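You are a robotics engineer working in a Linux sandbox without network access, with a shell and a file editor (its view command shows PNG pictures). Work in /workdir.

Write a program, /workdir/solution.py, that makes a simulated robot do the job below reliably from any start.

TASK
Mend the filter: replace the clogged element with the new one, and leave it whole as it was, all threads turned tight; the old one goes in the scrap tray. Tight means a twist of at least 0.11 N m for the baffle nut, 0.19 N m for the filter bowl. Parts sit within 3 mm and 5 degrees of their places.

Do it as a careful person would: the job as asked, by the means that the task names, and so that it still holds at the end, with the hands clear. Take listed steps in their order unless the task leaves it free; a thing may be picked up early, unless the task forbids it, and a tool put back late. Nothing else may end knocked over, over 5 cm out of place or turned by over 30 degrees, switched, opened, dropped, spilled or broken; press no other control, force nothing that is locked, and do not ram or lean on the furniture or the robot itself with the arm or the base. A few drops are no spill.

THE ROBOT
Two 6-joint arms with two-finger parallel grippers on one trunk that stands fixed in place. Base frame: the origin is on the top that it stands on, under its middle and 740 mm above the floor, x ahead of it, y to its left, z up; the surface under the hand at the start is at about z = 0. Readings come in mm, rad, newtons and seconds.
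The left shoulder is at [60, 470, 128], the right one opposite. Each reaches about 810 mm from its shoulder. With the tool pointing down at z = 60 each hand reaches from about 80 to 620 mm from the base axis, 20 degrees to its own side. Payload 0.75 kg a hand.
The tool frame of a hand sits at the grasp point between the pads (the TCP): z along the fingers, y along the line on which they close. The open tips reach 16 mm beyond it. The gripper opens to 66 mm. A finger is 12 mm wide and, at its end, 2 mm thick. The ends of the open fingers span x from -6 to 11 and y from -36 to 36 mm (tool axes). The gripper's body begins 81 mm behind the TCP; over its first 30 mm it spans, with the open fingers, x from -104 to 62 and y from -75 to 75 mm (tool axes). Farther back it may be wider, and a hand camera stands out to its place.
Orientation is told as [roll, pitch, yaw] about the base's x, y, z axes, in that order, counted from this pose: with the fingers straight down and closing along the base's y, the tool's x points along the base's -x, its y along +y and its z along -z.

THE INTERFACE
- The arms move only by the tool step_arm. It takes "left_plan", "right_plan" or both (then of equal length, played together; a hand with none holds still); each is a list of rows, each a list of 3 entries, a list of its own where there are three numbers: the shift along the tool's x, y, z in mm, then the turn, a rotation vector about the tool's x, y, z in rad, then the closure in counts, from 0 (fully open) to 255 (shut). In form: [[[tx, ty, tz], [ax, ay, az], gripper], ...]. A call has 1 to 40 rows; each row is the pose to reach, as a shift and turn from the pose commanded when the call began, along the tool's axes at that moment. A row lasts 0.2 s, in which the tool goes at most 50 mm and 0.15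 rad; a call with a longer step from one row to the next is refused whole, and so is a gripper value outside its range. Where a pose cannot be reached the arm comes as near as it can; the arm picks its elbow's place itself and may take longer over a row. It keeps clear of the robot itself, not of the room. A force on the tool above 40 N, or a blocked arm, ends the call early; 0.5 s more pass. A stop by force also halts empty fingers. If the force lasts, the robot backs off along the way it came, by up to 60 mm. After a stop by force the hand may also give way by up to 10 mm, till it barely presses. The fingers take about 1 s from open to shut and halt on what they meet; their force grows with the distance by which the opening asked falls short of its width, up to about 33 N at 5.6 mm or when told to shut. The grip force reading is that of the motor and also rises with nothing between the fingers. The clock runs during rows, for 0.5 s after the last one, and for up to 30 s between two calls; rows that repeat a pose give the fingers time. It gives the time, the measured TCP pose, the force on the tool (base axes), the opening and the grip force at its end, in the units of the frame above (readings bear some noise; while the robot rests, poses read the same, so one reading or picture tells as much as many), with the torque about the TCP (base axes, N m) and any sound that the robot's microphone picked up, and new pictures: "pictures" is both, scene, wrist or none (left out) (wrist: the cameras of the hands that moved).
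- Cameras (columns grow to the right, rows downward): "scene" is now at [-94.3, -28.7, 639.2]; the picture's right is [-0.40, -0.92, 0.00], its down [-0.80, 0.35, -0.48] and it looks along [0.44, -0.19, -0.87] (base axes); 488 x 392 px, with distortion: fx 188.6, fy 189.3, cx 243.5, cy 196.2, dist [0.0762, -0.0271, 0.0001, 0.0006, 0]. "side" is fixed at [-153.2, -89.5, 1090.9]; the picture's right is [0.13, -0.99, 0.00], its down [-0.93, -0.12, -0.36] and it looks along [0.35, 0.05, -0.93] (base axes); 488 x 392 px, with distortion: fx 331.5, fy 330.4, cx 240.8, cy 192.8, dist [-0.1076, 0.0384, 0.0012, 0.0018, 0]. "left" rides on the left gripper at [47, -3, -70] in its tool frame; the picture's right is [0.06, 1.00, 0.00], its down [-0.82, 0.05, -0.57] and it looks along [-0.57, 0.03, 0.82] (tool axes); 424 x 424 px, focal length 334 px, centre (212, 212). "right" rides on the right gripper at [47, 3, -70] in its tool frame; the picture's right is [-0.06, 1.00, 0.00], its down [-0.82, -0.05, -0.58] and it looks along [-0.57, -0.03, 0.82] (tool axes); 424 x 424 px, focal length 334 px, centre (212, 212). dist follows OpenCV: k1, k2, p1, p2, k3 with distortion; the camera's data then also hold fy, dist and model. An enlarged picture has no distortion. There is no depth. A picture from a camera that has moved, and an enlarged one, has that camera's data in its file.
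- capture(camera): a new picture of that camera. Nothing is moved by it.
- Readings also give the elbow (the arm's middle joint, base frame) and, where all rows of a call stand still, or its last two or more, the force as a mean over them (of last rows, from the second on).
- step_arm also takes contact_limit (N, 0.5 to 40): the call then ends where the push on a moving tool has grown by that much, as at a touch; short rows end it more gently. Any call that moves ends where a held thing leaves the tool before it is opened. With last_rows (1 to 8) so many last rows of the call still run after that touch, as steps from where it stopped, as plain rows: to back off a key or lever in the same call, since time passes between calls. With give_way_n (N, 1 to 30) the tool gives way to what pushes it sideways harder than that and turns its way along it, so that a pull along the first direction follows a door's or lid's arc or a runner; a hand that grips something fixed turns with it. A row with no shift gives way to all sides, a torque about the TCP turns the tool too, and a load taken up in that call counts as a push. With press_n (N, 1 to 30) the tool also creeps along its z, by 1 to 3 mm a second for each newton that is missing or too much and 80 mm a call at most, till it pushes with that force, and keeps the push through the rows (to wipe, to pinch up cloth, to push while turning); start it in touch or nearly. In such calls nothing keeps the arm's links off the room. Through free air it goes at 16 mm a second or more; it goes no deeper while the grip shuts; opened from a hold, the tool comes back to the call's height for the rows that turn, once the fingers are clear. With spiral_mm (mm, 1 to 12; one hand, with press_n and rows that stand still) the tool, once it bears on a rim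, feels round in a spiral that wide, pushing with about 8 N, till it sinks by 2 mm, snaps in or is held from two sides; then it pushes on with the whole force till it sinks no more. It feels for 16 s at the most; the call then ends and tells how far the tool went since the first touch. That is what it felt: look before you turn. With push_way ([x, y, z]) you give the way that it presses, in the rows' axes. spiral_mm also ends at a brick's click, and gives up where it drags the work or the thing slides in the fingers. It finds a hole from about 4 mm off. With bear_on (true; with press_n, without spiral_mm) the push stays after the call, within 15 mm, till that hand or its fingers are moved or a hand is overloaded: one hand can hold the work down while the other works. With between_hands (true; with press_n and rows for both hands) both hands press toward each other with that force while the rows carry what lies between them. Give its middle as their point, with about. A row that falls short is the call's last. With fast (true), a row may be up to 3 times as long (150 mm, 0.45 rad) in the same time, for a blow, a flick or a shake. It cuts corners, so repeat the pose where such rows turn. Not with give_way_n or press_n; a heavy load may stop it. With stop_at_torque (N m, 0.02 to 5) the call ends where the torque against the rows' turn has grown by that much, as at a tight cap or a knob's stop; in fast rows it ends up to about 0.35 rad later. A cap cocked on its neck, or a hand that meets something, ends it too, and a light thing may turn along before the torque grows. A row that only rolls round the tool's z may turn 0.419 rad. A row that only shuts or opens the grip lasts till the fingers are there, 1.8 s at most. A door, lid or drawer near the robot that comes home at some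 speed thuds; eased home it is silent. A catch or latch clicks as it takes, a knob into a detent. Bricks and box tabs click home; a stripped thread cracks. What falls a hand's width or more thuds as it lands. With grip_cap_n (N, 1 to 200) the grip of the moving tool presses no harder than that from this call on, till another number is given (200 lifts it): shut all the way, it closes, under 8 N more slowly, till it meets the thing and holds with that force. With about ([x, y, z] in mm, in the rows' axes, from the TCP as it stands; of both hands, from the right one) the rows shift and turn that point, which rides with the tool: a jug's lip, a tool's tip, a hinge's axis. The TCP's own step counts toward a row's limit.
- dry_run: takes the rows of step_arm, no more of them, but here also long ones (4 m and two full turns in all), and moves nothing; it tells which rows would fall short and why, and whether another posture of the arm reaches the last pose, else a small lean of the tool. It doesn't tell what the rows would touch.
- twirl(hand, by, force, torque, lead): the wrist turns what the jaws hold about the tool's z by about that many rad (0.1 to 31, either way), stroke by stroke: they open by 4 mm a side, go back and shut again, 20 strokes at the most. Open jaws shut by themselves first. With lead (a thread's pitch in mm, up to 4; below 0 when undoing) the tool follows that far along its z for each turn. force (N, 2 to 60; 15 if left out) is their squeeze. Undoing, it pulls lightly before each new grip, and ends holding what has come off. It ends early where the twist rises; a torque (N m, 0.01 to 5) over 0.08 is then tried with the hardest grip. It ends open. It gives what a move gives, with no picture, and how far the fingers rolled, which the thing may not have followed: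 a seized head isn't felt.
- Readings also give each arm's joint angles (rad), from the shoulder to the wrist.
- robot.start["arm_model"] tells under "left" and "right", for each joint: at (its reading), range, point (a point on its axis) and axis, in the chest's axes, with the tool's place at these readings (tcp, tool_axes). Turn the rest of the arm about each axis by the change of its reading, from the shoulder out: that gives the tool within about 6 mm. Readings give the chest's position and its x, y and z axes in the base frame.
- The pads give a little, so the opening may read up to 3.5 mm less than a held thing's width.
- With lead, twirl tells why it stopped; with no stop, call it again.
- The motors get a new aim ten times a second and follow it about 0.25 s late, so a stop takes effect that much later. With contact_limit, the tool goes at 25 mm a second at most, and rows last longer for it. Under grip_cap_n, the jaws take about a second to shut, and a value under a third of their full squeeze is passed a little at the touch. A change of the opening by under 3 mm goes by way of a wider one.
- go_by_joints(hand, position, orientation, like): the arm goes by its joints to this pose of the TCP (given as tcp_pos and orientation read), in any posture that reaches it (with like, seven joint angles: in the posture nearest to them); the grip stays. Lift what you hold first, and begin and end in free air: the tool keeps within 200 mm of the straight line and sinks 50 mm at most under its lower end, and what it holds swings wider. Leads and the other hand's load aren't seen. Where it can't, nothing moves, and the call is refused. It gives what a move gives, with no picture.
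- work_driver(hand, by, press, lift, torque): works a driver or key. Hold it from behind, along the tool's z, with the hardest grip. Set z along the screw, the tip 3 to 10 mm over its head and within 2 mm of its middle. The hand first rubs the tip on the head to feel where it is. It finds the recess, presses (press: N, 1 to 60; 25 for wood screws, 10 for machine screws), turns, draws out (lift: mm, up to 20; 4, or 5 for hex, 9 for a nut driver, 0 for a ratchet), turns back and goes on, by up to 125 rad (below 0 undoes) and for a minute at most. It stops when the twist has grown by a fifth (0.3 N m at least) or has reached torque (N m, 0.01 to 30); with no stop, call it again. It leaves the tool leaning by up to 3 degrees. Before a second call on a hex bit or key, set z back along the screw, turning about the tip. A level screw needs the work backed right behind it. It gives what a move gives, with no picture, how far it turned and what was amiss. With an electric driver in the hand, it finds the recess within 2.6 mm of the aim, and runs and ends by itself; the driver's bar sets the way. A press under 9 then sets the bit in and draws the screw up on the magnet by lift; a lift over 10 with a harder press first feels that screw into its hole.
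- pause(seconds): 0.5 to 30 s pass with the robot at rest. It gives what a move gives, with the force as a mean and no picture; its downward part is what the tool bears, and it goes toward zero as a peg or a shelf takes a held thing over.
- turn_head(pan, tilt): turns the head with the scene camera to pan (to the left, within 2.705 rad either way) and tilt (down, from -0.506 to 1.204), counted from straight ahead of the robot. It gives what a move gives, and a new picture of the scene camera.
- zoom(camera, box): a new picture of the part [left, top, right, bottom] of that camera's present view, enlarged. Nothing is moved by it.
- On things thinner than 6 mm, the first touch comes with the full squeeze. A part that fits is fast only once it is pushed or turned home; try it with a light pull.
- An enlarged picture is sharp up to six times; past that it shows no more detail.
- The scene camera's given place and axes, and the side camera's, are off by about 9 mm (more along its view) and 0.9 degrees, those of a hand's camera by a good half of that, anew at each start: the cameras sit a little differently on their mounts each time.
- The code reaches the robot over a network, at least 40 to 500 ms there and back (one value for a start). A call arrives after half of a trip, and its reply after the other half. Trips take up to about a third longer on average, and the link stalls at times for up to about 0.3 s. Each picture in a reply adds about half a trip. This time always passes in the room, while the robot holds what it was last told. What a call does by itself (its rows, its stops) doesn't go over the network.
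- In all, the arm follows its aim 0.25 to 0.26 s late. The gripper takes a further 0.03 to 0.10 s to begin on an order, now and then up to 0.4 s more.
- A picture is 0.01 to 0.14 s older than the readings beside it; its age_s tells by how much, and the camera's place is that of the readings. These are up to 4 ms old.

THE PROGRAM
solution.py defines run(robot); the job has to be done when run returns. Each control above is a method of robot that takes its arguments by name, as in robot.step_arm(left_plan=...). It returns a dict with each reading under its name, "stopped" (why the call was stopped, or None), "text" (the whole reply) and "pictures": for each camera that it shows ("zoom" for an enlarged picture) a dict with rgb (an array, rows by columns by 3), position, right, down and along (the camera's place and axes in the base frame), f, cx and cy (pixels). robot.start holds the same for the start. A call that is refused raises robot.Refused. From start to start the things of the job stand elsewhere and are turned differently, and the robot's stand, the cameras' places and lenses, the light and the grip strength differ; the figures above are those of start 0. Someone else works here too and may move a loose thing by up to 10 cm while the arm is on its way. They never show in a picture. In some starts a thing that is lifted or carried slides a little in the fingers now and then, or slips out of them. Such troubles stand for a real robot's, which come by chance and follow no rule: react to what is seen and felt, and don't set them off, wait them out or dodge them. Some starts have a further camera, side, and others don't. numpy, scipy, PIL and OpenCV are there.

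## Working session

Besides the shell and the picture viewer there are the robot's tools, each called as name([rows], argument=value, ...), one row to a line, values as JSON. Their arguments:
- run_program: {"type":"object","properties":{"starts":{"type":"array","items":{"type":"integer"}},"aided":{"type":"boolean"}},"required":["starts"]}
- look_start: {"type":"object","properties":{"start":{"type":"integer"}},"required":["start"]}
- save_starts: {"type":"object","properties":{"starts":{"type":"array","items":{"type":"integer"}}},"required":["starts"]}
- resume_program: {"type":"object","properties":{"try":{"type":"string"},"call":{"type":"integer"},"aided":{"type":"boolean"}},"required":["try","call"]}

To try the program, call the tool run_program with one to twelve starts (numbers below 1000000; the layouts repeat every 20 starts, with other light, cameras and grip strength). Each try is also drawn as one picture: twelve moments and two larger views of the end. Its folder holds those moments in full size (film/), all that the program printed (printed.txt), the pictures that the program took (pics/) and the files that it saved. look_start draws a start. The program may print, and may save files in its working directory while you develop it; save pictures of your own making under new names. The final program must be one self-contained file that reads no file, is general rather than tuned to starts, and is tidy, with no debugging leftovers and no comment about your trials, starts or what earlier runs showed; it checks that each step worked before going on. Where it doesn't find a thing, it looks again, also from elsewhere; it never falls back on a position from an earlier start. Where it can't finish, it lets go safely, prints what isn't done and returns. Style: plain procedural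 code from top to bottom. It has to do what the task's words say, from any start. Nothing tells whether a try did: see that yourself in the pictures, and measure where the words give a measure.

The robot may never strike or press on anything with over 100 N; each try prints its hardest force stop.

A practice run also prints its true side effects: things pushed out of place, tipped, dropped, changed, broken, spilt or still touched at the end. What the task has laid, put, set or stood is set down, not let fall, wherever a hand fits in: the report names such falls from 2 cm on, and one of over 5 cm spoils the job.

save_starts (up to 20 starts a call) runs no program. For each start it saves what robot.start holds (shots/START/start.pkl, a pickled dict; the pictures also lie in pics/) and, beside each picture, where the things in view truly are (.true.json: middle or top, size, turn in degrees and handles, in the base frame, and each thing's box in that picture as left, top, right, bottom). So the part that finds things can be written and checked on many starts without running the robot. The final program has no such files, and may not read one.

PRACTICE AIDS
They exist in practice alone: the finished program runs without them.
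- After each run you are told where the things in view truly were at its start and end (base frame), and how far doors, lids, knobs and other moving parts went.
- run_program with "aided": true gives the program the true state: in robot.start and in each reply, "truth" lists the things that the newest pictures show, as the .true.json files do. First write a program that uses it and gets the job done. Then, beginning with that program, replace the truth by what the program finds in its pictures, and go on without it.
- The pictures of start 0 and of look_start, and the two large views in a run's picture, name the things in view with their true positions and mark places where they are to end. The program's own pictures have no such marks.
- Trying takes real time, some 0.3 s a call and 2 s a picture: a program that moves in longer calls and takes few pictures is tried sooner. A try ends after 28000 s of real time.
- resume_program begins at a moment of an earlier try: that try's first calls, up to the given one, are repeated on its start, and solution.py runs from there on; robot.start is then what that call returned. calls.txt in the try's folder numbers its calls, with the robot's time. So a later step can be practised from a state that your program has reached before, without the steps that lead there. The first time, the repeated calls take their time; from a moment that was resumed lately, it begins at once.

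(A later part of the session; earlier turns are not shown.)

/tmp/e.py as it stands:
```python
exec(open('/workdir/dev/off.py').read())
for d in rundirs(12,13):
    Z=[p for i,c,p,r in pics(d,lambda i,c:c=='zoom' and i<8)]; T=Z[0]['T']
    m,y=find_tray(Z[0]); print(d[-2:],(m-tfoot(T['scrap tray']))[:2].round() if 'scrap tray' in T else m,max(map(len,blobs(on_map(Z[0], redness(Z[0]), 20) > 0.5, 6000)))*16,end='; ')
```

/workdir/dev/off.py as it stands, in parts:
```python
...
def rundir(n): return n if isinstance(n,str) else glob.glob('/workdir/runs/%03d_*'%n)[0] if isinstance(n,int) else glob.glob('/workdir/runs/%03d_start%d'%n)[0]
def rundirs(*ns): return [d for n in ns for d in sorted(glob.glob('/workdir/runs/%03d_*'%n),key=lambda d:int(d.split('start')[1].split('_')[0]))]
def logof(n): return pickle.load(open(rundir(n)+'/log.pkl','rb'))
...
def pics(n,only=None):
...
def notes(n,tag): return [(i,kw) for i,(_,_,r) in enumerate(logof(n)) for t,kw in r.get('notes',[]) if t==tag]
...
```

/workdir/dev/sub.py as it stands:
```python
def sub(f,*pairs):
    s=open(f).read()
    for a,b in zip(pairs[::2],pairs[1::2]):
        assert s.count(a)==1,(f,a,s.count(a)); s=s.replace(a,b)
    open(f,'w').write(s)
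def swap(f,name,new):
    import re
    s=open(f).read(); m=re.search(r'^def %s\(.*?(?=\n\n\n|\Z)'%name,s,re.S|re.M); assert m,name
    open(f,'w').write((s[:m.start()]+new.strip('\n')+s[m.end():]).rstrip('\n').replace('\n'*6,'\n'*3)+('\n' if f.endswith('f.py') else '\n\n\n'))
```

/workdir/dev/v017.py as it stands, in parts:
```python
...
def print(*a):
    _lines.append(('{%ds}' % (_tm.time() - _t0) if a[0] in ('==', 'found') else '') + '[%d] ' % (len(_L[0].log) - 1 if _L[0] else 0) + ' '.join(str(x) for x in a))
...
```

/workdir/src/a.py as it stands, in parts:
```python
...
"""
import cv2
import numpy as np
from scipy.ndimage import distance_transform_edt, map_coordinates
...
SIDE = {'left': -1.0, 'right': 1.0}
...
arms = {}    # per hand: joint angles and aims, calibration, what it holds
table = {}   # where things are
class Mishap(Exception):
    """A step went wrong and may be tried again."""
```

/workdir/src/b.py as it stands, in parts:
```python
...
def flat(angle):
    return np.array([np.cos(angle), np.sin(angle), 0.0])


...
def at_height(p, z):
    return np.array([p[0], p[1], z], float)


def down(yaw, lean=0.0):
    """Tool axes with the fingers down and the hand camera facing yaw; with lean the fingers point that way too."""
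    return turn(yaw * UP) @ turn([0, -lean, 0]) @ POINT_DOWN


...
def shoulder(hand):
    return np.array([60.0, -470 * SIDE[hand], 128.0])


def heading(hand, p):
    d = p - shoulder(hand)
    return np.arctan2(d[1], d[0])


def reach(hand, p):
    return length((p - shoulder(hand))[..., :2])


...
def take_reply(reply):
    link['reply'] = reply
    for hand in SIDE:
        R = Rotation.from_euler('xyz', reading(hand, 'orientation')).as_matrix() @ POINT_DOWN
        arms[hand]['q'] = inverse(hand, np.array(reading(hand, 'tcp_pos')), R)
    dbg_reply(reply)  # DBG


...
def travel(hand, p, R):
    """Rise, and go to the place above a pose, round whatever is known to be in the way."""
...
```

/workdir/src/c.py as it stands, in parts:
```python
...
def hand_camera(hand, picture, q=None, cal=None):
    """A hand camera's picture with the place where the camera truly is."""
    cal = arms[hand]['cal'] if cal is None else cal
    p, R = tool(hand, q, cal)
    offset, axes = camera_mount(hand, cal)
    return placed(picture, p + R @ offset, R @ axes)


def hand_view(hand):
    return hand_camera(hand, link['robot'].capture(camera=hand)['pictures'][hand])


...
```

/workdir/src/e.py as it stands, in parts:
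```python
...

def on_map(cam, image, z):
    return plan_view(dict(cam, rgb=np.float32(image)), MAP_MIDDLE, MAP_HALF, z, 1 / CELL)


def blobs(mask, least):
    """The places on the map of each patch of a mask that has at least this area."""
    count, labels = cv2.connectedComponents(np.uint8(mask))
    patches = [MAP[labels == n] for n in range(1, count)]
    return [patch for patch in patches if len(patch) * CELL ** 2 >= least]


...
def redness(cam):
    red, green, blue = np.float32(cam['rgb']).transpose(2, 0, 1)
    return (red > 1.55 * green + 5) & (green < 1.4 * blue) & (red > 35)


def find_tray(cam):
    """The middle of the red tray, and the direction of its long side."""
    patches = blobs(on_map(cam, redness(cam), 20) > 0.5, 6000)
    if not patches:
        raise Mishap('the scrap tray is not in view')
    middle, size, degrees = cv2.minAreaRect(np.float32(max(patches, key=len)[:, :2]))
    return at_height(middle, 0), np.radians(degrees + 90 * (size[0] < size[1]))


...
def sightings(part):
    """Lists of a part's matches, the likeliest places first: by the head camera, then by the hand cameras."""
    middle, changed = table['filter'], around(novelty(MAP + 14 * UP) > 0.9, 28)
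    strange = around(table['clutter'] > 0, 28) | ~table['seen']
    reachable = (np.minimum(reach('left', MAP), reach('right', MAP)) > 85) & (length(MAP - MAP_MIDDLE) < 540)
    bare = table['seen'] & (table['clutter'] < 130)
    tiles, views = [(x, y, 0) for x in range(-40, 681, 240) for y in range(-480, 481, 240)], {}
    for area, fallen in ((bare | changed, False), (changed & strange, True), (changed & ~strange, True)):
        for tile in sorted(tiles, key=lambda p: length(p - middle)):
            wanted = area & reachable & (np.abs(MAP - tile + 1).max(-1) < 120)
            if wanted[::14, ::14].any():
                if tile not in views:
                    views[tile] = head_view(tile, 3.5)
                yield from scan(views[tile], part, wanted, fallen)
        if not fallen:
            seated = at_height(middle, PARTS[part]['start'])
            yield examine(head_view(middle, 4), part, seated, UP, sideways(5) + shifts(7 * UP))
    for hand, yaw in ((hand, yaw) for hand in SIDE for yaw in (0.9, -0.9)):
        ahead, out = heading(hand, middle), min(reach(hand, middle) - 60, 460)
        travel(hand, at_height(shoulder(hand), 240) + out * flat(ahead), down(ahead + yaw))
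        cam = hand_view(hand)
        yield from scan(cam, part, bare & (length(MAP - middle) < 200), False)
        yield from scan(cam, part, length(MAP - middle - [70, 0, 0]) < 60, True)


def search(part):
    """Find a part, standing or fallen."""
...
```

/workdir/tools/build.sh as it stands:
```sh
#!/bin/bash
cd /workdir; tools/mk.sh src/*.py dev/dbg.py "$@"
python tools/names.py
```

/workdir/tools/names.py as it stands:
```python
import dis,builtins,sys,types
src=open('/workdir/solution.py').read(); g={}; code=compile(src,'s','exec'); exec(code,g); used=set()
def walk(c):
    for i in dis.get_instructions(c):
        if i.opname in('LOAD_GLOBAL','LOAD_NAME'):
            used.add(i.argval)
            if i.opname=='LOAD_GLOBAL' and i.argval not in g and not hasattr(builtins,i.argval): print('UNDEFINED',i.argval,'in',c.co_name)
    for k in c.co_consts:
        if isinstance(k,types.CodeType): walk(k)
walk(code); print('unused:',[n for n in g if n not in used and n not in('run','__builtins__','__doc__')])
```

```bash
cd /workdir; cat > /tmp/ed.py <<'EOF'
exec(open('/workdir/dev/sub.py').read())
swap('src/e.py','find_tray','''
def find_tray(first_view):
    """The middle of the red tray, and the direction of its long side."""
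    for cam in chain([first_view], close_views()):
        patches = blobs(on_map(cam, redness(cam), 20) > 0.5, 6000)
        if patches:
            middle, size, degrees = cv2.minAreaRect(np.float32(max(patches, key=len)[:, :2]))
            return at_height(middle, 0), np.radians(degrees + 90 * (size[0] < size[1]))
    raise Mishap('the scrap tray is not in view')
''')
sub('src/e.py','''def on_map(cam, image, z):''','''def close_views():
    """Pictures of the filter's surroundings by the hand cameras, from four sides."""
    for hand, yaw in product(SIDE, (0.9, -0.9)):
        ahead, out = heading(hand, table['filter']), min(reach(hand, table['filter']) - 60, 460)
        travel(hand, at_height(shoulder(hand), 240) + out * flat(ahead), down(ahead + yaw))
        yield hand_view(hand)


def on_map(cam, image, z):''',
'''    for hand, yaw in ((hand, yaw) for hand in SIDE for yaw in (0.9, -0.9)):
        ahead, out = heading(hand, middle), min(reach(hand, middle) - 60, 460)
        travel(hand, at_height(shoulder(hand), 240) + out * flat(ahead), down(ahead + yaw))
        cam = hand_view(hand)
''','''    for cam in close_views():
''')
sub('src/a.py','import cv2\n','from itertools import chain, product\n\nimport cv2\n')
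EOF
python /tmp/ed.py; awk 'length>120 && !/# DBG/' src/*.py; tools/build.sh; cp -r src keep/src028; cat > /tmp/t16.py <<'EOF'
exec(open('/workdir/dev/off.py').read())
d=rundir((27,353)); s=notes(d,'state')[-1][1]; arms.update(s['arms']); table.update(s['table']); print(table['tray'])
def close_views(): return []
for i,c,p,r in pics(d,lambda j,c:150<j<167 and c in SIDE):
    take_reply(r)
    try: print(i,c,find_tray(hand_camera(c,p)))
    except Mishap as m: print(i,c,m)
EOF
python /tmp/t16.py
```

```text
unused: []
(array([ 156., -198.,    0.]), np.float64(1.5707963267948966))
157 left the scrap tray is not in view
159 left (array([ 159.51, -198.06,    0.  ]), np.float64(1.6951513272827368))
164 right the scrap tray is not in view
166 right the scrap tray is not in view
```

run_program(starts=[441,443,444,445,447,448,450,451,453,454,457,459])

```text
start 441: the program ran to its end; ended at 1152 s after 532 calls; force stops 0; side effects: none; picture: runs/028_start441/film.png
truly, at the start (base frame, mm): new element middle [120.0, 47.0, 18.0], turned -176.0 degrees; baffle nut middle [214.0, 0.0, 102.0], turned -90.0 degrees; filter bowl middle [214.0, 0.0, 97.0], turned -90.0 degrees; clogged element middle [214.0, 0.0, 76.0], turned -90.0 degrees; scrap tray top [202.0, -191.0, 4.0], turned -102.0 degrees; leaflet middle [454.0, 4.0, 133.0], turned -92.0 degrees; scrap tray middle [202.0, -191.0, 15.0], turned -102.0 degrees
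truly, at the end (base frame, mm): new element middle [214.0, 0.0, 76.0], turned 173.0 degrees; baffle nut middle [214.0, 0.0, 102.0], turned -106.0 degrees; filter bowl middle [214.0, 0.0, 97.0], turned -85.0 degrees; clogged element middle [207.0, -194.0, 22.0], turned -100.0 degrees; scrap tray top [202.0, -191.0, 4.0], turned -102.0 degrees; leaflet holder middle [529.0, 540.0, 107.0], turned -90.0 degrees; scrap tray middle [202.0, -191.0, 15.0], turned -102.0 degrees
[532] The filter is mended.

start 443: the program ran to its end; ended at 1071 s after 517 calls; force stops 0; side effects: none; picture: runs/028_start443/film.png
truly, at the start (base frame, mm): new element middle [258.0, -80.0, 18.0], turned 20.0 degrees; baffle nut middle [264.0, 0.0, 102.0], turned -90.0 degrees; filter bowl middle [264.0, 0.0, 97.0], turned -90.0 degrees; clogged element middle [264.0, 0.0, 76.0], turned -90.0 degrees; scrap tray top [157.0, -151.0, 4.0], turned -101.0 degrees; leaflet middle [492.0, 115.0, 133.0], turned -92.0 degrees; scrap tray middle [157.0, -151.0, 15.0], turned -101.0 degrees
truly, at the end (base frame, mm): new element middle [264.0, -1.0, 76.0], turned 5.0 degrees; baffle nut middle [264.0, 0.0, 102.0], turned 158.0 degrees; filter bowl middle [264.0, 0.0, 97.0], turned 119.0 degrees; clogged element middle [161.0, -147.0, 22.0], turned -87.0 degrees; scrap tray top [157.0, -150.0, 4.0], turned -101.0 degrees; leaflet holder middle [579.0, 540.0, 107.0], turned -90.0 degrees; scrap tray middle [157.0, -150.0, 15.0], turned -101.0 degrees; leaflet middle [492.0, 115.0, 133.0], turned -92.0 degrees
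[517] The filter is mended.

start 444: the program ran to its end; ended at 1074 s after 544 calls; force stops 0; side effects: none; picture: runs/028_start444/film.png
truly, at the start (base frame, mm): new element middle [243.0, 206.0, 18.0], turned 44.0 degrees; baffle nut middle [164.0, 0.0, 102.0], turned -90.0 degrees; filter bowl middle [164.0, 0.0, 97.0], turned -90.0 degrees; clogged element middle [164.0, 0.0, 76.0], turned -90.0 degrees; scrap tray top [189.0, -168.0, 4.0], turned -62.0 degrees; leaflet middle [435.0, -88.0, 133.0], turned -103.0 degrees; scrap tray middle [189.0, -168.0, 15.0], turned -62.0 degrees
truly, at the end (base frame, mm): new element middle [164.0, 0.0, 76.0], turned 24.0 degrees; baffle nut middle [164.0, 0.0, 102.0], turned -81.0 degrees; filter bowl middle [164.0, 0.0, 97.0], turned -119.0 degrees; clogged element middle [189.0, -168.0, 22.0], turned -100.0 degrees; scrap tray top [189.0, -168.0, 4.0], turned -62.0 degrees; leaflet holder middle [479.0, 540.0, 107.0], turned -90.0 degrees; scrap tray middle [189.0, -168.0, 15.0], turned -62.0 degrees; leaflet middle [435.0, -88.0, 133.0], turned -103.0 degrees
[544] The filter is mended.

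start 445: the program ran to its end; ended at 1147 s after 544 calls; force stops 0; side effects: none; picture: runs/028_start445/film.png
truly, at the start (base frame, mm): new element middle [103.0, 216.0, 18.0], turned 40.0 degrees; baffle nut middle [214.0, 50.0, 102.0], turned -90.0 degrees; filter bowl middle [214.0, 50.0, 97.0], turned -90.0 degrees; clogged element middle [214.0, 50.0, 76.0], turned -90.0 degrees; scrap tray top [175.0, -211.0, 4.0], turned -117.0 degrees; leaflet middle [391.0, 152.0, 133.0], turned -91.0 degrees; scrap tray middle [175.0, -211.0, 15.0], turned -117.0 degrees
truly, at the end (base frame, mm): new element middle [214.0, 50.0, 76.0], turned 51.0 degrees; baffle nut middle [214.0, 50.0, 102.0], turned -57.0 degrees; filter bowl middle [214.0, 50.0, 97.0], turned -81.0 degrees; clogged element middle [176.0, -204.0, 22.0], turned -97.0 degrees; scrap tray top [175.0, -211.0, 4.0], turned -117.0 degrees; leaflet holder middle [529.0, 590.0, 107.0], turned -90.0 degrees; leaflet middle [391.0, 152.0, 133.0], turned -91.0 degrees; scrap tray middle [175.0, -211.0, 15.0], turned -117.0 degrees
[544] The filter is mended.

start 447: the program ran to its end; ended at 1053 s after 513 calls; force stops 0; side effects: none; picture: runs/028_start447/film.png
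truly, at the start (base frame, mm): new element middle [215.0, 288.0, 18.0], turned 112.0 degrees; baffle nut middle [214.0, 50.0, 102.0], turned -90.0 degrees; filter bowl middle [214.0, 50.0, 97.0], turned -90.0 degrees; clogged element middle [214.0, 50.0, 76.0], turned -90.0 degrees; scrap tray top [216.0, -198.0, 4.0], turned -91.0 degrees; leaflet middle [412.0, 125.0, 133.0], turned -94.0 degrees; scrap tray middle [216.0, -198.0, 15.0], turned -91.0 degrees
truly, at the end (base frame, mm): new element middle [214.0, 51.0, 76.0], turned 94.0 degrees; baffle nut middle [214.0, 50.0, 102.0], turned -83.0 degrees; filter bowl middle [214.0, 50.0, 97.0], turned -99.0 degrees; clogged element middle [212.0, -192.0, 22.0], turned -102.0 degrees; scrap tray top [216.0, -198.0, 4.0], turned -91.0 degrees; leaflet holder middle [529.0, 590.0, 107.0], turned -90.0 degrees; scrap tray middle [216.0, -198.0, 15.0], turned -91.0 degrees; leaflet middle [412.0, 125.0, 133.0], turned -94.0 degrees
[513] The filter is mended.

start 448: the program ran to its end; ended at 1058 s after 523 calls; force stops 0; side effects: none; picture: runs/028_start448/film.png
truly, at the start (base frame, mm): new element middle [269.0, 251.0, 18.0], turned 131.0 degrees; baffle nut middle [214.0, 50.0, 102.0], turned -90.0 degrees; filter bowl middle [214.0, 50.0, 97.0], turned -90.0 degrees; clogged element middle [214.0, 50.0, 76.0], turned -90.0 degrees; scrap tray top [227.0, -111.0, 4.0], turned -94.0 degrees; leaflet middle [453.0, 89.0, 133.0], turned -104.0 degrees; scrap tray middle [227.0, -111.0, 15.0], turned -94.0 degrees
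truly, at the end (base frame, mm): new element middle [214.0, 50.0, 76.0], turned 106.0 degrees; baffle nut middle [214.0, 50.0, 102.0], turned -104.0 degrees; filter bowl middle [214.0, 50.0, 97.0], turned -119.0 degrees; clogged element middle [225.0, -111.0, 22.0], turned -98.0 degrees; scrap tray top [227.0, -111.0, 4.0], turned -94.0 degrees; leaflet holder middle [529.0, 590.0, 107.0], turned -90.0 degrees; leaflet middle [453.0, 89.0, 133.0], turned -104.0 degrees
[523] The filter is mended.

start 450: the program ran to its end; ended at 1233 s after 533 calls; force stops 0; side effects: none; picture: runs/028_start450/film.png
truly, at the start (base frame, mm): new element middle [98.0, -11.0, 18.0], turned -76.0 degrees; baffle nut middle [214.0, 50.0, 102.0], turned -90.0 degrees; filter bowl middle [214.0, 50.0, 97.0], turned -90.0 degrees; clogged element middle [214.0, 50.0, 76.0], turned -90.0 degrees; scrap tray top [214.0, -124.0, 4.0], turned -122.0 degrees; leaflet middle [476.0, 144.0, 133.0], turned -102.0 degrees; scrap tray middle [214.0, -124.0, 15.0], turned -122.0 degrees
truly, at the end (base frame, mm): new element middle [214.0, 50.0, 76.0], turned -25.0 degrees; baffle nut middle [214.0, 50.0, 102.0], turned -38.0 degrees; filter bowl middle [214.0, 50.0, 97.0], turned -127.0 degrees; clogged element middle [213.0, -124.0, 22.0], turned -98.0 degrees; scrap tray top [214.0, -124.0, 4.0], turned -122.0 degrees; leaflet holder middle [529.0, 590.0, 107.0], turned -90.0 degrees; leaflet middle [476.0, 144.0, 133.0], turned -102.0 degrees; scrap tray middle [214.0, -124.0, 15.0], turned -122.0 degrees
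[533] The filter is mended.

start 451: the program ran to its end; ended at 1079 s after 519 calls; force stops 0; side effects: none; picture: runs/028_start451/film.png
truly, at the start (base frame, mm): new element middle [223.0, 170.0, 18.0], turned -97.0 degrees; baffle nut middle [164.0, 50.0, 102.0], turned -90.0 degrees; filter bowl middle [164.0, 50.0, 97.0], turned -90.0 degrees; clogged element middle [164.0, 50.0, 76.0], turned -90.0 degrees; scrap tray top [261.0, -206.0, 4.0], turned -88.0 degrees; leaflet middle [443.0, 90.0, 133.0], turned -91.0 degrees; scrap tray middle [261.0, -206.0, 15.0], turned -88.0 degrees
truly, at the end (base frame, mm): new element middle [164.0, 50.0, 76.0], turned -114.0 degrees; baffle nut middle [164.0, 50.0, 102.0], turned -100.0 degrees; filter bowl middle [164.0, 50.0, 97.0], turned -64.0 degrees; clogged element middle [260.0, -203.0, 22.0], turned -115.0 degrees; scrap tray top [261.0, -206.0, 4.0], turned -88.0 degrees; leaflet holder middle [479.0, 590.0, 107.0], turned -90.0 degrees; scrap tray middle [261.0, -206.0, 15.0], turned -88.0 degrees
[519] The filter is mended.

start 453: the program ran to its end; ended at 1074 s after 504 calls; force stops 0; side effects: none; picture: runs/028_start453/film.png
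truly, at the start (base frame, mm): new element middle [184.0, 29.0, 18.0], turned -113.0 degrees; baffle nut middle [164.0, -50.0, 102.0], turned -90.0 degrees; filter bowl middle [164.0, -50.0, 97.0], turned -90.0 degrees; clogged element middle [164.0, -50.0, 76.0], turned -90.0 degrees; scrap tray top [155.0, -203.0, 4.0], turned -83.0 degrees; leaflet holder middle [479.0, 490.0, 107.0], turned -90.0 degrees; scrap tray middle [155.0, -203.0, 15.0], turned -83.0 degrees; leaflet middle [373.0, 49.0, 133.0], turned -101.0 degrees
truly, at the end (base frame, mm): new element middle [164.0, -50.0, 76.0], turned -100.0 degrees; baffle nut middle [164.0, -50.0, 102.0], turned -166.0 degrees; filter bowl middle [164.0, -50.0, 97.0], turned 144.0 degrees; clogged element middle [159.0, -201.0, 22.0], turned -96.0 degrees; scrap tray top [155.0, -203.0, 4.0], turned -83.0 degrees; leaflet holder middle [479.0, 490.0, 107.0], turned -90.0 degrees; scrap tray middle [155.0, -203.0, 15.0], turned -83.0 degrees
[504] The filter is mended.

start 454: the program ran to its end; ended at 1236 s after 508 calls; force stops 0; side effects: none; picture: runs/028_start454/film.png
truly, at the start (base frame, mm): new element middle [120.0, 171.0, 18.0], turned 155.0 degrees; baffle nut middle [214.0, 50.0, 102.0], turned -90.0 degrees; filter bowl middle [214.0, 50.0, 97.0], turned -90.0 degrees; clogged element middle [214.0, 50.0, 76.0], turned -90.0 degrees; scrap tray top [145.0, -203.0, 4.0], turned -89.0 degrees; leaflet middle [388.0, -10.0, 133.0], turned -92.0 degrees; scrap tray middle [145.0, -203.0, 15.0], turned -89.0 degrees
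truly, at the end (base frame, mm): new element middle [214.0, 50.0, 76.0], turned 164.0 degrees; baffle nut middle [214.0, 50.0, 102.0], turned -54.0 degrees; filter bowl middle [214.0, 50.0, 97.0], turned -57.0 degrees; clogged element middle [147.0, -202.0, 22.0], turned -93.0 degrees; scrap tray top [145.0, -203.0, 4.0], turned -89.0 degrees; leaflet holder middle [529.0, 590.0, 107.0], turned -90.0 degrees; scrap tray middle [145.0, -203.0, 15.0], turned -89.0 degrees
[508] The filter is mended.

start 457: the program ran to its end; ended at 1130 s after 502 calls; force stops 0; side effects: none; picture: runs/028_start457/film.png
truly, at the start (base frame, mm): new element middle [228.0, 137.0, 18.0], turned 126.0 degrees; baffle nut middle [214.0, 50.0, 102.0], turned -90.0 degrees; filter bowl middle [214.0, 50.0, 97.0], turned -90.0 degrees; clogged element middle [214.0, 50.0, 76.0], turned -90.0 degrees; scrap tray top [204.0, -157.0, 4.0], turned -121.0 degrees; scrap tray middle [204.0, -157.0, 15.0], turned -121.0 degrees; leaflet middle [512.0, 15.0, 133.0], turned -91.0 degrees
truly, at the end (base frame, mm): new element middle [214.0, 50.0, 76.0], turned 124.0 degrees; baffle nut middle [214.0, 50.0, 102.0], turned -50.0 degrees; filter bowl middle [214.0, 50.0, 97.0], turned -103.0 degrees; clogged element middle [201.0, -155.0, 22.0], turned -99.0 degrees; scrap tray top [204.0, -157.0, 4.0], turned -121.0 degrees; leaflet holder middle [529.0, 590.0, 107.0], turned -90.0 degrees; scrap tray middle [204.0, -157.0, 15.0], turned -121.0 degrees
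[502] The filter is mended.

start 459: the program ran to its end; ended at 1114 s after 526 calls; force stops 0; side effects: none; picture: runs/028_start459/film.png
truly, at the start (base frame, mm): new element middle [176.0, 140.0, 18.0], turned 46.0 degrees; baffle nut middle [164.0, 0.0, 102.0], turned -90.0 degrees; filter bowl middle [164.0, 0.0, 97.0], turned -90.0 degrees; clogged element middle [164.0, 0.0, 76.0], turned -90.0 degrees; scrap tray top [115.0, -166.0, 4.0], turned -68.0 degrees; leaflet middle [354.0, -32.0, 133.0], turned -95.0 degrees; scrap tray middle [115.0, -166.0, 15.0], turned -68.0 degrees
truly, at the end (base frame, mm): new element middle [164.0, -1.0, 76.0], turned 39.0 degrees; baffle nut middle [164.0, 0.0, 102.0], turned -104.0 degrees; filter bowl middle [164.0, 0.0, 97.0], turned -44.0 degrees; clogged element middle [116.0, -164.0, 22.0], turned -87.0 degrees; scrap tray top [115.0, -166.0, 4.0], turned -68.0 degrees; leaflet holder middle [479.0, 540.0, 107.0], turned -90.0 degrees; scrap tray middle [115.0, -166.0, 15.0], turned -68.0 degrees
[526] The filter is mended.
```

```bash
cd /workdir; grep -E "Mishap|>>|regrip|go: off|plain" runs/028_*/out.txt | cut -c6-170; cat > tools/margins.py <<'EOF'
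import glob,re,collections,sys
import numpy as np
S=collections.defaultdict(list)
for n in sys.argv[1:]:
  for f in glob.glob('/workdir/runs/%s_*/out.txt'%n):
    part=None; s=f.split('start')[1].split('/')[0]
    if s=='419': continue
    for l in open(f):
        m=re.search(r"== \w+ \('([\w ]+)',\)",l)
        if m: part=m.group(1)
        m=re.search(r"\[(\d+)\] (load|see [\w ]+?|found [\w ]+?) \[?'?(0\.\d\d)",l)
        if m: S[(part,m.group(2).split()[0])].append((float(m.group(3)),s+'@'+m.group(1)))
        if '] tighten' in l: S[(part,'tight')].append((max(eval(l.split('tighten')[1])),s))
        if '] seat ' in l: S[(part,'seat')].append((-int(l.split('seat ')[1].split()[0]),s))
        if '] cal ' in l: v=l.split(']')[2].split(); S[('cal','n')].append((int(v[1]),s)); S[('cal','bad')].append((-int(v[2]),s))
        if '] tray ' in l: v=l.split(); S[('tray','red')].append((round(float(v[2]),2),s)); S[('tray','light')].append((-round(float(v[3]),2),s))
        if '] plate ' in l: v=l.split(); S[('plate','n')].append((int(v[2]),s)); S[('plate','res')].append((-round(float(v[-1]),2),s))
for k,v in sorted(S.items()): print(k,len(v),' '.join('%g(%s)'%x for x in sorted(v)[:6]))
EOF
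python tools/margins.py 025 026 028
```

```text
028_start445/out.txt:[221]    >> ['heard: thud', 'stopped in row 9 (left hand): the held thing left the tool; the commanded pose is now the measured one']
028_start445/out.txt:[221] Mishap: the baffle nut slipped out of the fingers at [79. 94. 77.].
028_start447/out.txt:[193] go: off left [-0.79  2.04 -1.65] 1.2 False
028_start450/out.txt:[431] plain 0.02
028_start450/out.txt:[431] Mishap: the filter bowl is no longer at [211. 225.   0.].
028_start453/out.txt:[418]    >> ['stopped in row 13 (right hand): the held thing left the tool; the commanded pose is now the measured one']
028_start453/out.txt:[418] Mishap: the filter bowl slipped out of the fingers at [  -4. -156.  166.].
('baffle nut', 'found') 1 0.77(445@230)
('baffle nut', 'load') 181 0.55(426@311) 0.55(426@311) 0.59(408@330) 0.59(411@331) 0.59(445@355) 0.6(408@328)
('baffle nut', 'seat') 37 -1(402) -1(417) 0(400) 0(401) 0(402) 0(403)
('baffle nut', 'see') 213 0.58(459@341) 0.59(459@343) 0.61(408@323) 0.61(418@322) 0.62(401@321) 0.62(426@306)
('baffle nut', 'tight') 35 0.27(402) 0.27(404) 0.27(406) 0.27(408) 0.27(409) 0.27(410)
('cal', 'bad') 70 -6(418) -6(459) -5(422) -4(400) -4(400) -4(404)
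('cal', 'n') 70 80(418) 81(422) 81(448) 82(443) 82(459) 83(417)
('clogged element', 'load') 70 0.6(408@257) 0.61(415@251) 0.61(459@251) 0.61(459@253) 0.62(401@254) 0.62(408@259)
('clogged element', 'see') 140 0.62(402@251) 0.62(451@261) 0.64(400@268) 0.64(401@244) 0.64(401@266) 0.64(409@277)
('filter bowl', 'found') 5 0.48(453@431) 0.53(402@507) 0.56(414@493) 0.56(414@529) 0.56(450@439)
('filter bowl', 'load') 220 0.26(444@124) 0.31(409@485) 0.31(409@485) 0.34(402@539) 0.34(402@539) 0.34(405@462)
('filter bowl', 'seat') 36 -1(416) 0(400) 0(401) 0(402) 0(403) 0(404)
('filter bowl', 'see') 227 0.07(450@431) 0.12(402@500) 0.33(409@458) 0.34(412@420) 0.34(412@485) 0.34(457@432)
('filter bowl', 'tight') 35 0.43(409) 0.43(420) 0.43(429) 0.43(454) 0.44(414) 0.44(450)
('new element', 'found') 36 0.59(400@276) 0.59(409@285) 0.61(403@289) 0.61(444@290) 0.62(407@272) 0.62(447@276)
('new element', 'load') 119 0.47(415@296) 0.47(415@296) 0.52(400@304) 0.52(400@304) 0.53(401@308) 0.53(401@308)
('new element', 'seat') 37 -1(420) -1(459) 0(400) 0(401) 0(402) 0(403)
('new element', 'see') 142 0.16(420@280) 0.46(401@311) 0.47(401@283) 0.48(403@330) 0.48(444@298) 0.49(402@291)
('plate', 'n') 35 4(400) 4(401) 4(402) 4(403) 4(404) 4(405)
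('plate', 'res') 35 -0.58(413) -0.53(443) -0.52(459) -0.5(410) -0.44(415) -0.44(429)
('tray', 'light') 35 -0(400) -0(401) -0(402) -0(403) -0(404) -0(405)
('tray', 'red') 35 0.84(416) 0.89(405) 0.89(454) 0.9(409) 0.92(418) 0.94(406)
```

```bash
cd /workdir; grep -h "tighten" runs/028_start441/out.txt; grep -h "grasp" runs/028_start441/out.txt | cut -c1-60; grep -h "tighten" runs/02*/out.txt | python -c "
import sys
v=sorted(max(eval(l.split('tighten')[1])) for l in sys.stdin); print(len(v),v[:8],v[-8:])"; grep -l -i crack runs/*/out.txt; cat > solution.py <<'EOF'
def run(robot):
    hand = 'left' if robot.start['left_opening'] < 55 and robot.start['left_grasp_force'] > 10 else 'right'
    out = []
    for k in range(24):
        r = robot.step_arm(**{hand + '_plan': [[[0, 0, 0], [0, 0, 0.025], 255]] * 2})
        out.append(str(r[hand + '_ft_torque'][2]) + ''.join(' ' + l for l in r['text'].split('\n') if 'heard' in l))
    print(hand, ', '.join(out))
EOF
```

```text
[446] tighten [0.16, 0.19, 0.2, 0.28]
[527] tighten [0.24, 0.34, 0.37, 0.38, 0.36, 0.36, 0.59]
[244] grasp clogged element ['0.07 right -0.0 0.00 0.0 25', 
[286] grasp new element ['0.10 right -0.0 0.00 0.0 25', '0.1
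[329] grasp baffle nut ['0.10 left -0.0 0.00 0.0 22', '0.18 
[449] grasp filter bowl ['0.10 left -0.0 0.00 0.0 55', '0.18
151 [0.27, 0.27, 0.27, 0.27, 0.27, 0.27, 0.27, 0.27] [0.66, 0.66, 0.67, 0.67, 0.68, 0.68, 0.7, 0.77]
```

resume_program(try="028_start441", call=527)

```text
start 441: the program ran to its end; ended at 1171 s after 24 calls; force stops 0; side effects: af bowl is still touched; picture: runs/029_start441/film.png
truly, at the start (base frame, mm): new element middle [120.0, 47.0, 18.0], turned -176.0 degrees; baffle nut middle [214.0, 0.0, 102.0], turned -90.0 degrees; filter bowl middle [214.0, 0.0, 97.0], turned -90.0 degrees; clogged element middle [214.0, 0.0, 76.0], turned -90.0 degrees; scrap tray top [202.0, -191.0, 4.0], turned -102.0 degrees; leaflet middle [454.0, 4.0, 133.0], turned -92.0 degrees; scrap tray middle [202.0, -191.0, 15.0], turned -102.0 degrees
truly, at the end (base frame, mm): new element middle [214.0, 0.0, 76.0], turned 173.0 degrees; baffle nut middle [214.0, 0.0, 102.0], turned -106.0 degrees; filter bowl middle [214.0, 0.0, 97.0], turned -85.0 degrees; clogged element middle [207.0, -194.0, 22.0], turned -100.0 degrees; scrap tray top [202.0, -191.0, 4.0], turned -102.0 degrees; scrap tray middle [202.0, -191.0, 15.0], turned -102.0 degrees; leaflet middle [454.0, 4.0, 133.0], turned -92.0 degrees
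left 0.73, 0.99, 1.1, 1.21, 1.07, 1.09, 1.03, 1.0, 0.95, 1.02, 0.68, 0.86, 0.69, 0.76, 0.78, 0.83, 0.88, 0.97, 1.12, 1.14, 1.16, 1.24, 1.22, 1.05
```

resume_program(try="028_start441", call=446)

```text
start 441: the program ran to its end; ended at 984 s after 24 calls; force stops 0; side effects: af baffle is still touched; picture: runs/030_start441/film.png
truly, at the start (base frame, mm): new element middle [120.0, 47.0, 18.0], turned -176.0 degrees; baffle nut middle [214.0, 0.0, 102.0], turned -90.0 degrees; filter bowl middle [214.0, 0.0, 97.0], turned -90.0 degrees; clogged element middle [214.0, 0.0, 76.0], turned -90.0 degrees; scrap tray top [202.0, -191.0, 4.0], turned -102.0 degrees; leaflet middle [454.0, 4.0, 133.0], turned -92.0 degrees; scrap tray middle [202.0, -191.0, 15.0], turned -102.0 degrees
truly, at the end (base frame, mm): new element middle [214.0, 0.0, 76.0], turned 173.0 degrees; baffle nut middle [214.0, 0.0, 102.0], turned -119.0 degrees; filter bowl middle [222.0, 174.0, 49.0], turned -52.0 degrees; clogged element middle [207.0, -194.0, 22.0], turned -100.0 degrees; scrap tray top [202.0, -191.0, 4.0], turned -102.0 degrees; scrap tray middle [202.0, -191.0, 15.0], turned -102.0 degrees; leaflet middle [454.0, 4.0, 133.0], turned -92.0 degrees
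left 0.26, 0.32, 0.33, 0.37, 0.39, 0.38, 0.44, 0.49, 0.45, 0.46, 0.46, 0.39, 0.4, 0.39, 0.35, 0.37, 0.31, 0.3, 0.27, 0.25, 0.17, 0.16, 0.24, 0.31
```

```bash
cd /workdir; python - <<'EOF'
exec(open('/workdir/dev/off.py').read())
out=[]
for d in rundirs(20,21,25,26,28):
    T=[r[k['hand']+'_ft_torque'][2] for n,kw,r in logof(d) for t,k in r.get('notes',[]) if t=='drive' and k['free'] and k['q'][5]-k['q0'][5]>2.5 and abs(k['q'][:3]-k['q0'][:3]).max()<0.1]
    if T: out.append((round(float(np.mean(T)),3),max(T)))
print(sorted(out)[-6:],max(o[1] for o in out))
EOF
cat > tools/final.sh <<'EOF'
#!/bin/bash
cd /workdir; cat src/*.py | grep -v '# DBG' > solution.py; python tools/names.py; awk 'length>120' solution.py; wc -l solution.py
EOF
chmod +x tools/final.sh; tools/final.sh; grep -n "print(" solution.py; sed -n 1,75p solution.py
```

```text
[(0.017, 0.06), (0.018, 0.06), (0.018, 0.06), (0.019, 0.06), (0.019, 0.07), (0.021, 0.05)] 0.08
unused: []
1332 solution.py
1305:            print(f'Mishap: {mishap}.')
1332:    print(f"Not done: {', '.join(undone)}." if undone else 'The filter is mended.')
"""Mend the air filter: bowl off, nut off, clogged element to the scrap tray, new element in, nut and bowl on.

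Lengths are in mm, angles in rad. The head camera maps the table. Each arm then calibrates itself and its
camera on the filter's base plate, so that cameras and fingers agree on all places. Parts are found, on the
table and in the fingers, by fitting their outlines.
"""
from itertools import chain, product

import cv2
import numpy as np
from scipy.ndimage import distance_transform_edt, map_coordinates
from scipy.optimize import least_squares
from scipy.spatial.transform import Rotation

# The robot
SIDE = {'left': -1.0, 'right': 1.0}
UP = np.array([0.0, 0.0, 1.0])
POINT_DOWN = np.diag([-1.0, 1.0, -1.0])
UPPER_ARM, FOREARM, HAND_LENGTH, WIDE_OPEN = np.array([59.55, 0.0, 300.0]), 300.0, 199.8, 65.7
# The trunk's pieces, as two ends and a radius.
TRUNK = (((0, 0, 0), (0, 0, 55), 56), ((0, 0, 0), (0, 0, 135), 42), ((0, 0, 135), (-110, 0, 450), 28))
# How far a joint's aim must lie from where the joint is to stop, when it turns back and when it turns forth.
FRICTION_LEAD = np.array([[-2, -14, -7, -2, -3, -2], [2, 6, 5, 2, 3, 2]]) / 1000
# Spread of what is calibrated: six joint offsets, the camera's shift and turn, the plate's shift and turn.
CALIBRATION_SPREAD = np.array([.015, .015, .015, .05, .05, .05, 3, 3, 7, .006, .006, .006, 15, 15, 1.5, .03])

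# The filter
SCREWS = np.array([[a * 43.3, b * 56.3, 9.0] for a in (-1, 1) for b in (-1, 1)])
KNOB = np.array([0.0, 0.0, 141.0])
FILTER_BOXES = ((50, 65, 9), (31, 31, 48), (12, 48, 40), (20, 20, 58), (5, 5, 106))   # half sizes and height
TRAY_BOX, TRAY_FLOOR, PLATE_TOP = (65, 50, 30), 4, 8
# tubes: a part's pieces, as inner radius, outer radius and two heights over its foot; a clear wall has one radius.
# grip: the TCP's height over its foot.  holds: how far from its foot it may be taken when it lies, best first.
# fallen: its tilt and its foot's height in the ways that it can lie.  steady: the tilt from which it rights itself.
# rim, start, home: its foot's height when it misses its seat, when it rests on it, and when it is screwed down.
# tight: the least torque asked, in N m.  match: the least match of its outline that counts as seen.
# tone: the ring (radius, height) on which its colour is read, and the ranges of its warmth and lightness.
ELEMENT = dict(tubes=[(8.6, 14, 0, 35.7)], height=36, radius=14, width=28, grip=25, holds=[23],
               fallen=[(1.571, 14)], steady=0.55, rim=66, start=58, home=58, match=0.37)
PARTS = {
    'filter bowl': dict(tubes=[(22.3, 27.8, 0, 18), (0, 26.1, 18.1, 18.1), (25.9, 25.9, 19, 70), (0, 4.8, 84, 89.9),
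                               (0, 6.4, 90, 95.7), (0, 5.6, 96.9, 96.9)],
                        height=97, radius=28, width=50, grip=55, holds=[55, 64, 9], fallen=[(1.62, 28)], steady=0.47,
                        rim=58, start=54, home=48, pitch=2, tight=0.19,
                        match=0.25, tone=((26, 9), (-0.3, 0.3), (0, 0.75))),
    'baffle nut': dict(tubes=[(3.4, 11.7, 1, 16.8), (11, 17.6, 0, 1.2)], height=17, radius=18, width=25, grip=22,
                       holds=[11], fallen=[(1.9, 16.6), (np.pi, 17)], steady=0.75, rim=106, start=100, home=94,
                       pitch=1, tight=0.11, match=0.37, tone=((8, 12), (-0.3, 0.3), (0, 0.72))),
    'clogged element': dict(ELEMENT, tone=((11.3, 34), (0.3, 3), (0, 1))),
    'new element': dict(ELEMENT, tone=((11.3, 34), (-0.3, 0.3), (0.75, 3))),
}
BOWL, NUT, OLD, NEW = PARTS

# The map of the table
MAP_MIDDLE, MAP_HALF, CELL = np.array([200.0, 0.0, 0.0]), 560, 4
MAP = MAP_MIDDLE + np.stack(np.meshgrid(*[np.arange(-MAP_HALF, MAP_HALF + 1, CELL)] * 2, 0, indexing='ij'), -1)[:, :, 0]

CLEAR = 178       # the TCP's height at which the fingers pass over the filter
STROKE = 2.8      # how far the wrist rolls between two grips
MOST_LEAN = 0.65  # how far the hand may lean when it sets a part down
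SURE = 0.2        # how far a match must pass the least one to end a search

link = {}    # the robot and its latest reply
arms = {}    # per hand: joint angles and aims, calibration, what it holds
table = {}   # where things are


class Mishap(Exception):
    """A step went wrong and may be tried again."""


# ---------------------------------------------------------------- geometry

def turn(vector):
    return cv2.Rodrigues(np.asarray(vector, float))[0]
```

```bash
cd /workdir && wc -l solution.py && md5sum solution.py && python -c "import ast;ast.parse(open('solution.py').read())" && grep -n "print(\|open(\|DBG\|truth" solution.py; ls; ls runs 2>/dev/null | tail -5
```

```text
1332 solution.py
5676714813e3f30072c04b7c13b41a79  solution.py
1305:            print(f'Mishap: {mishap}.')
1332:    print(f"Not done: {', '.join(undone)}." if undone else 'The filter is mended.')
__pycache__
dev
keep
pics
runs
shots
solution.py
src
start0
tools
028_start454
028_start457
028_start459
029_start441
030_start441
```

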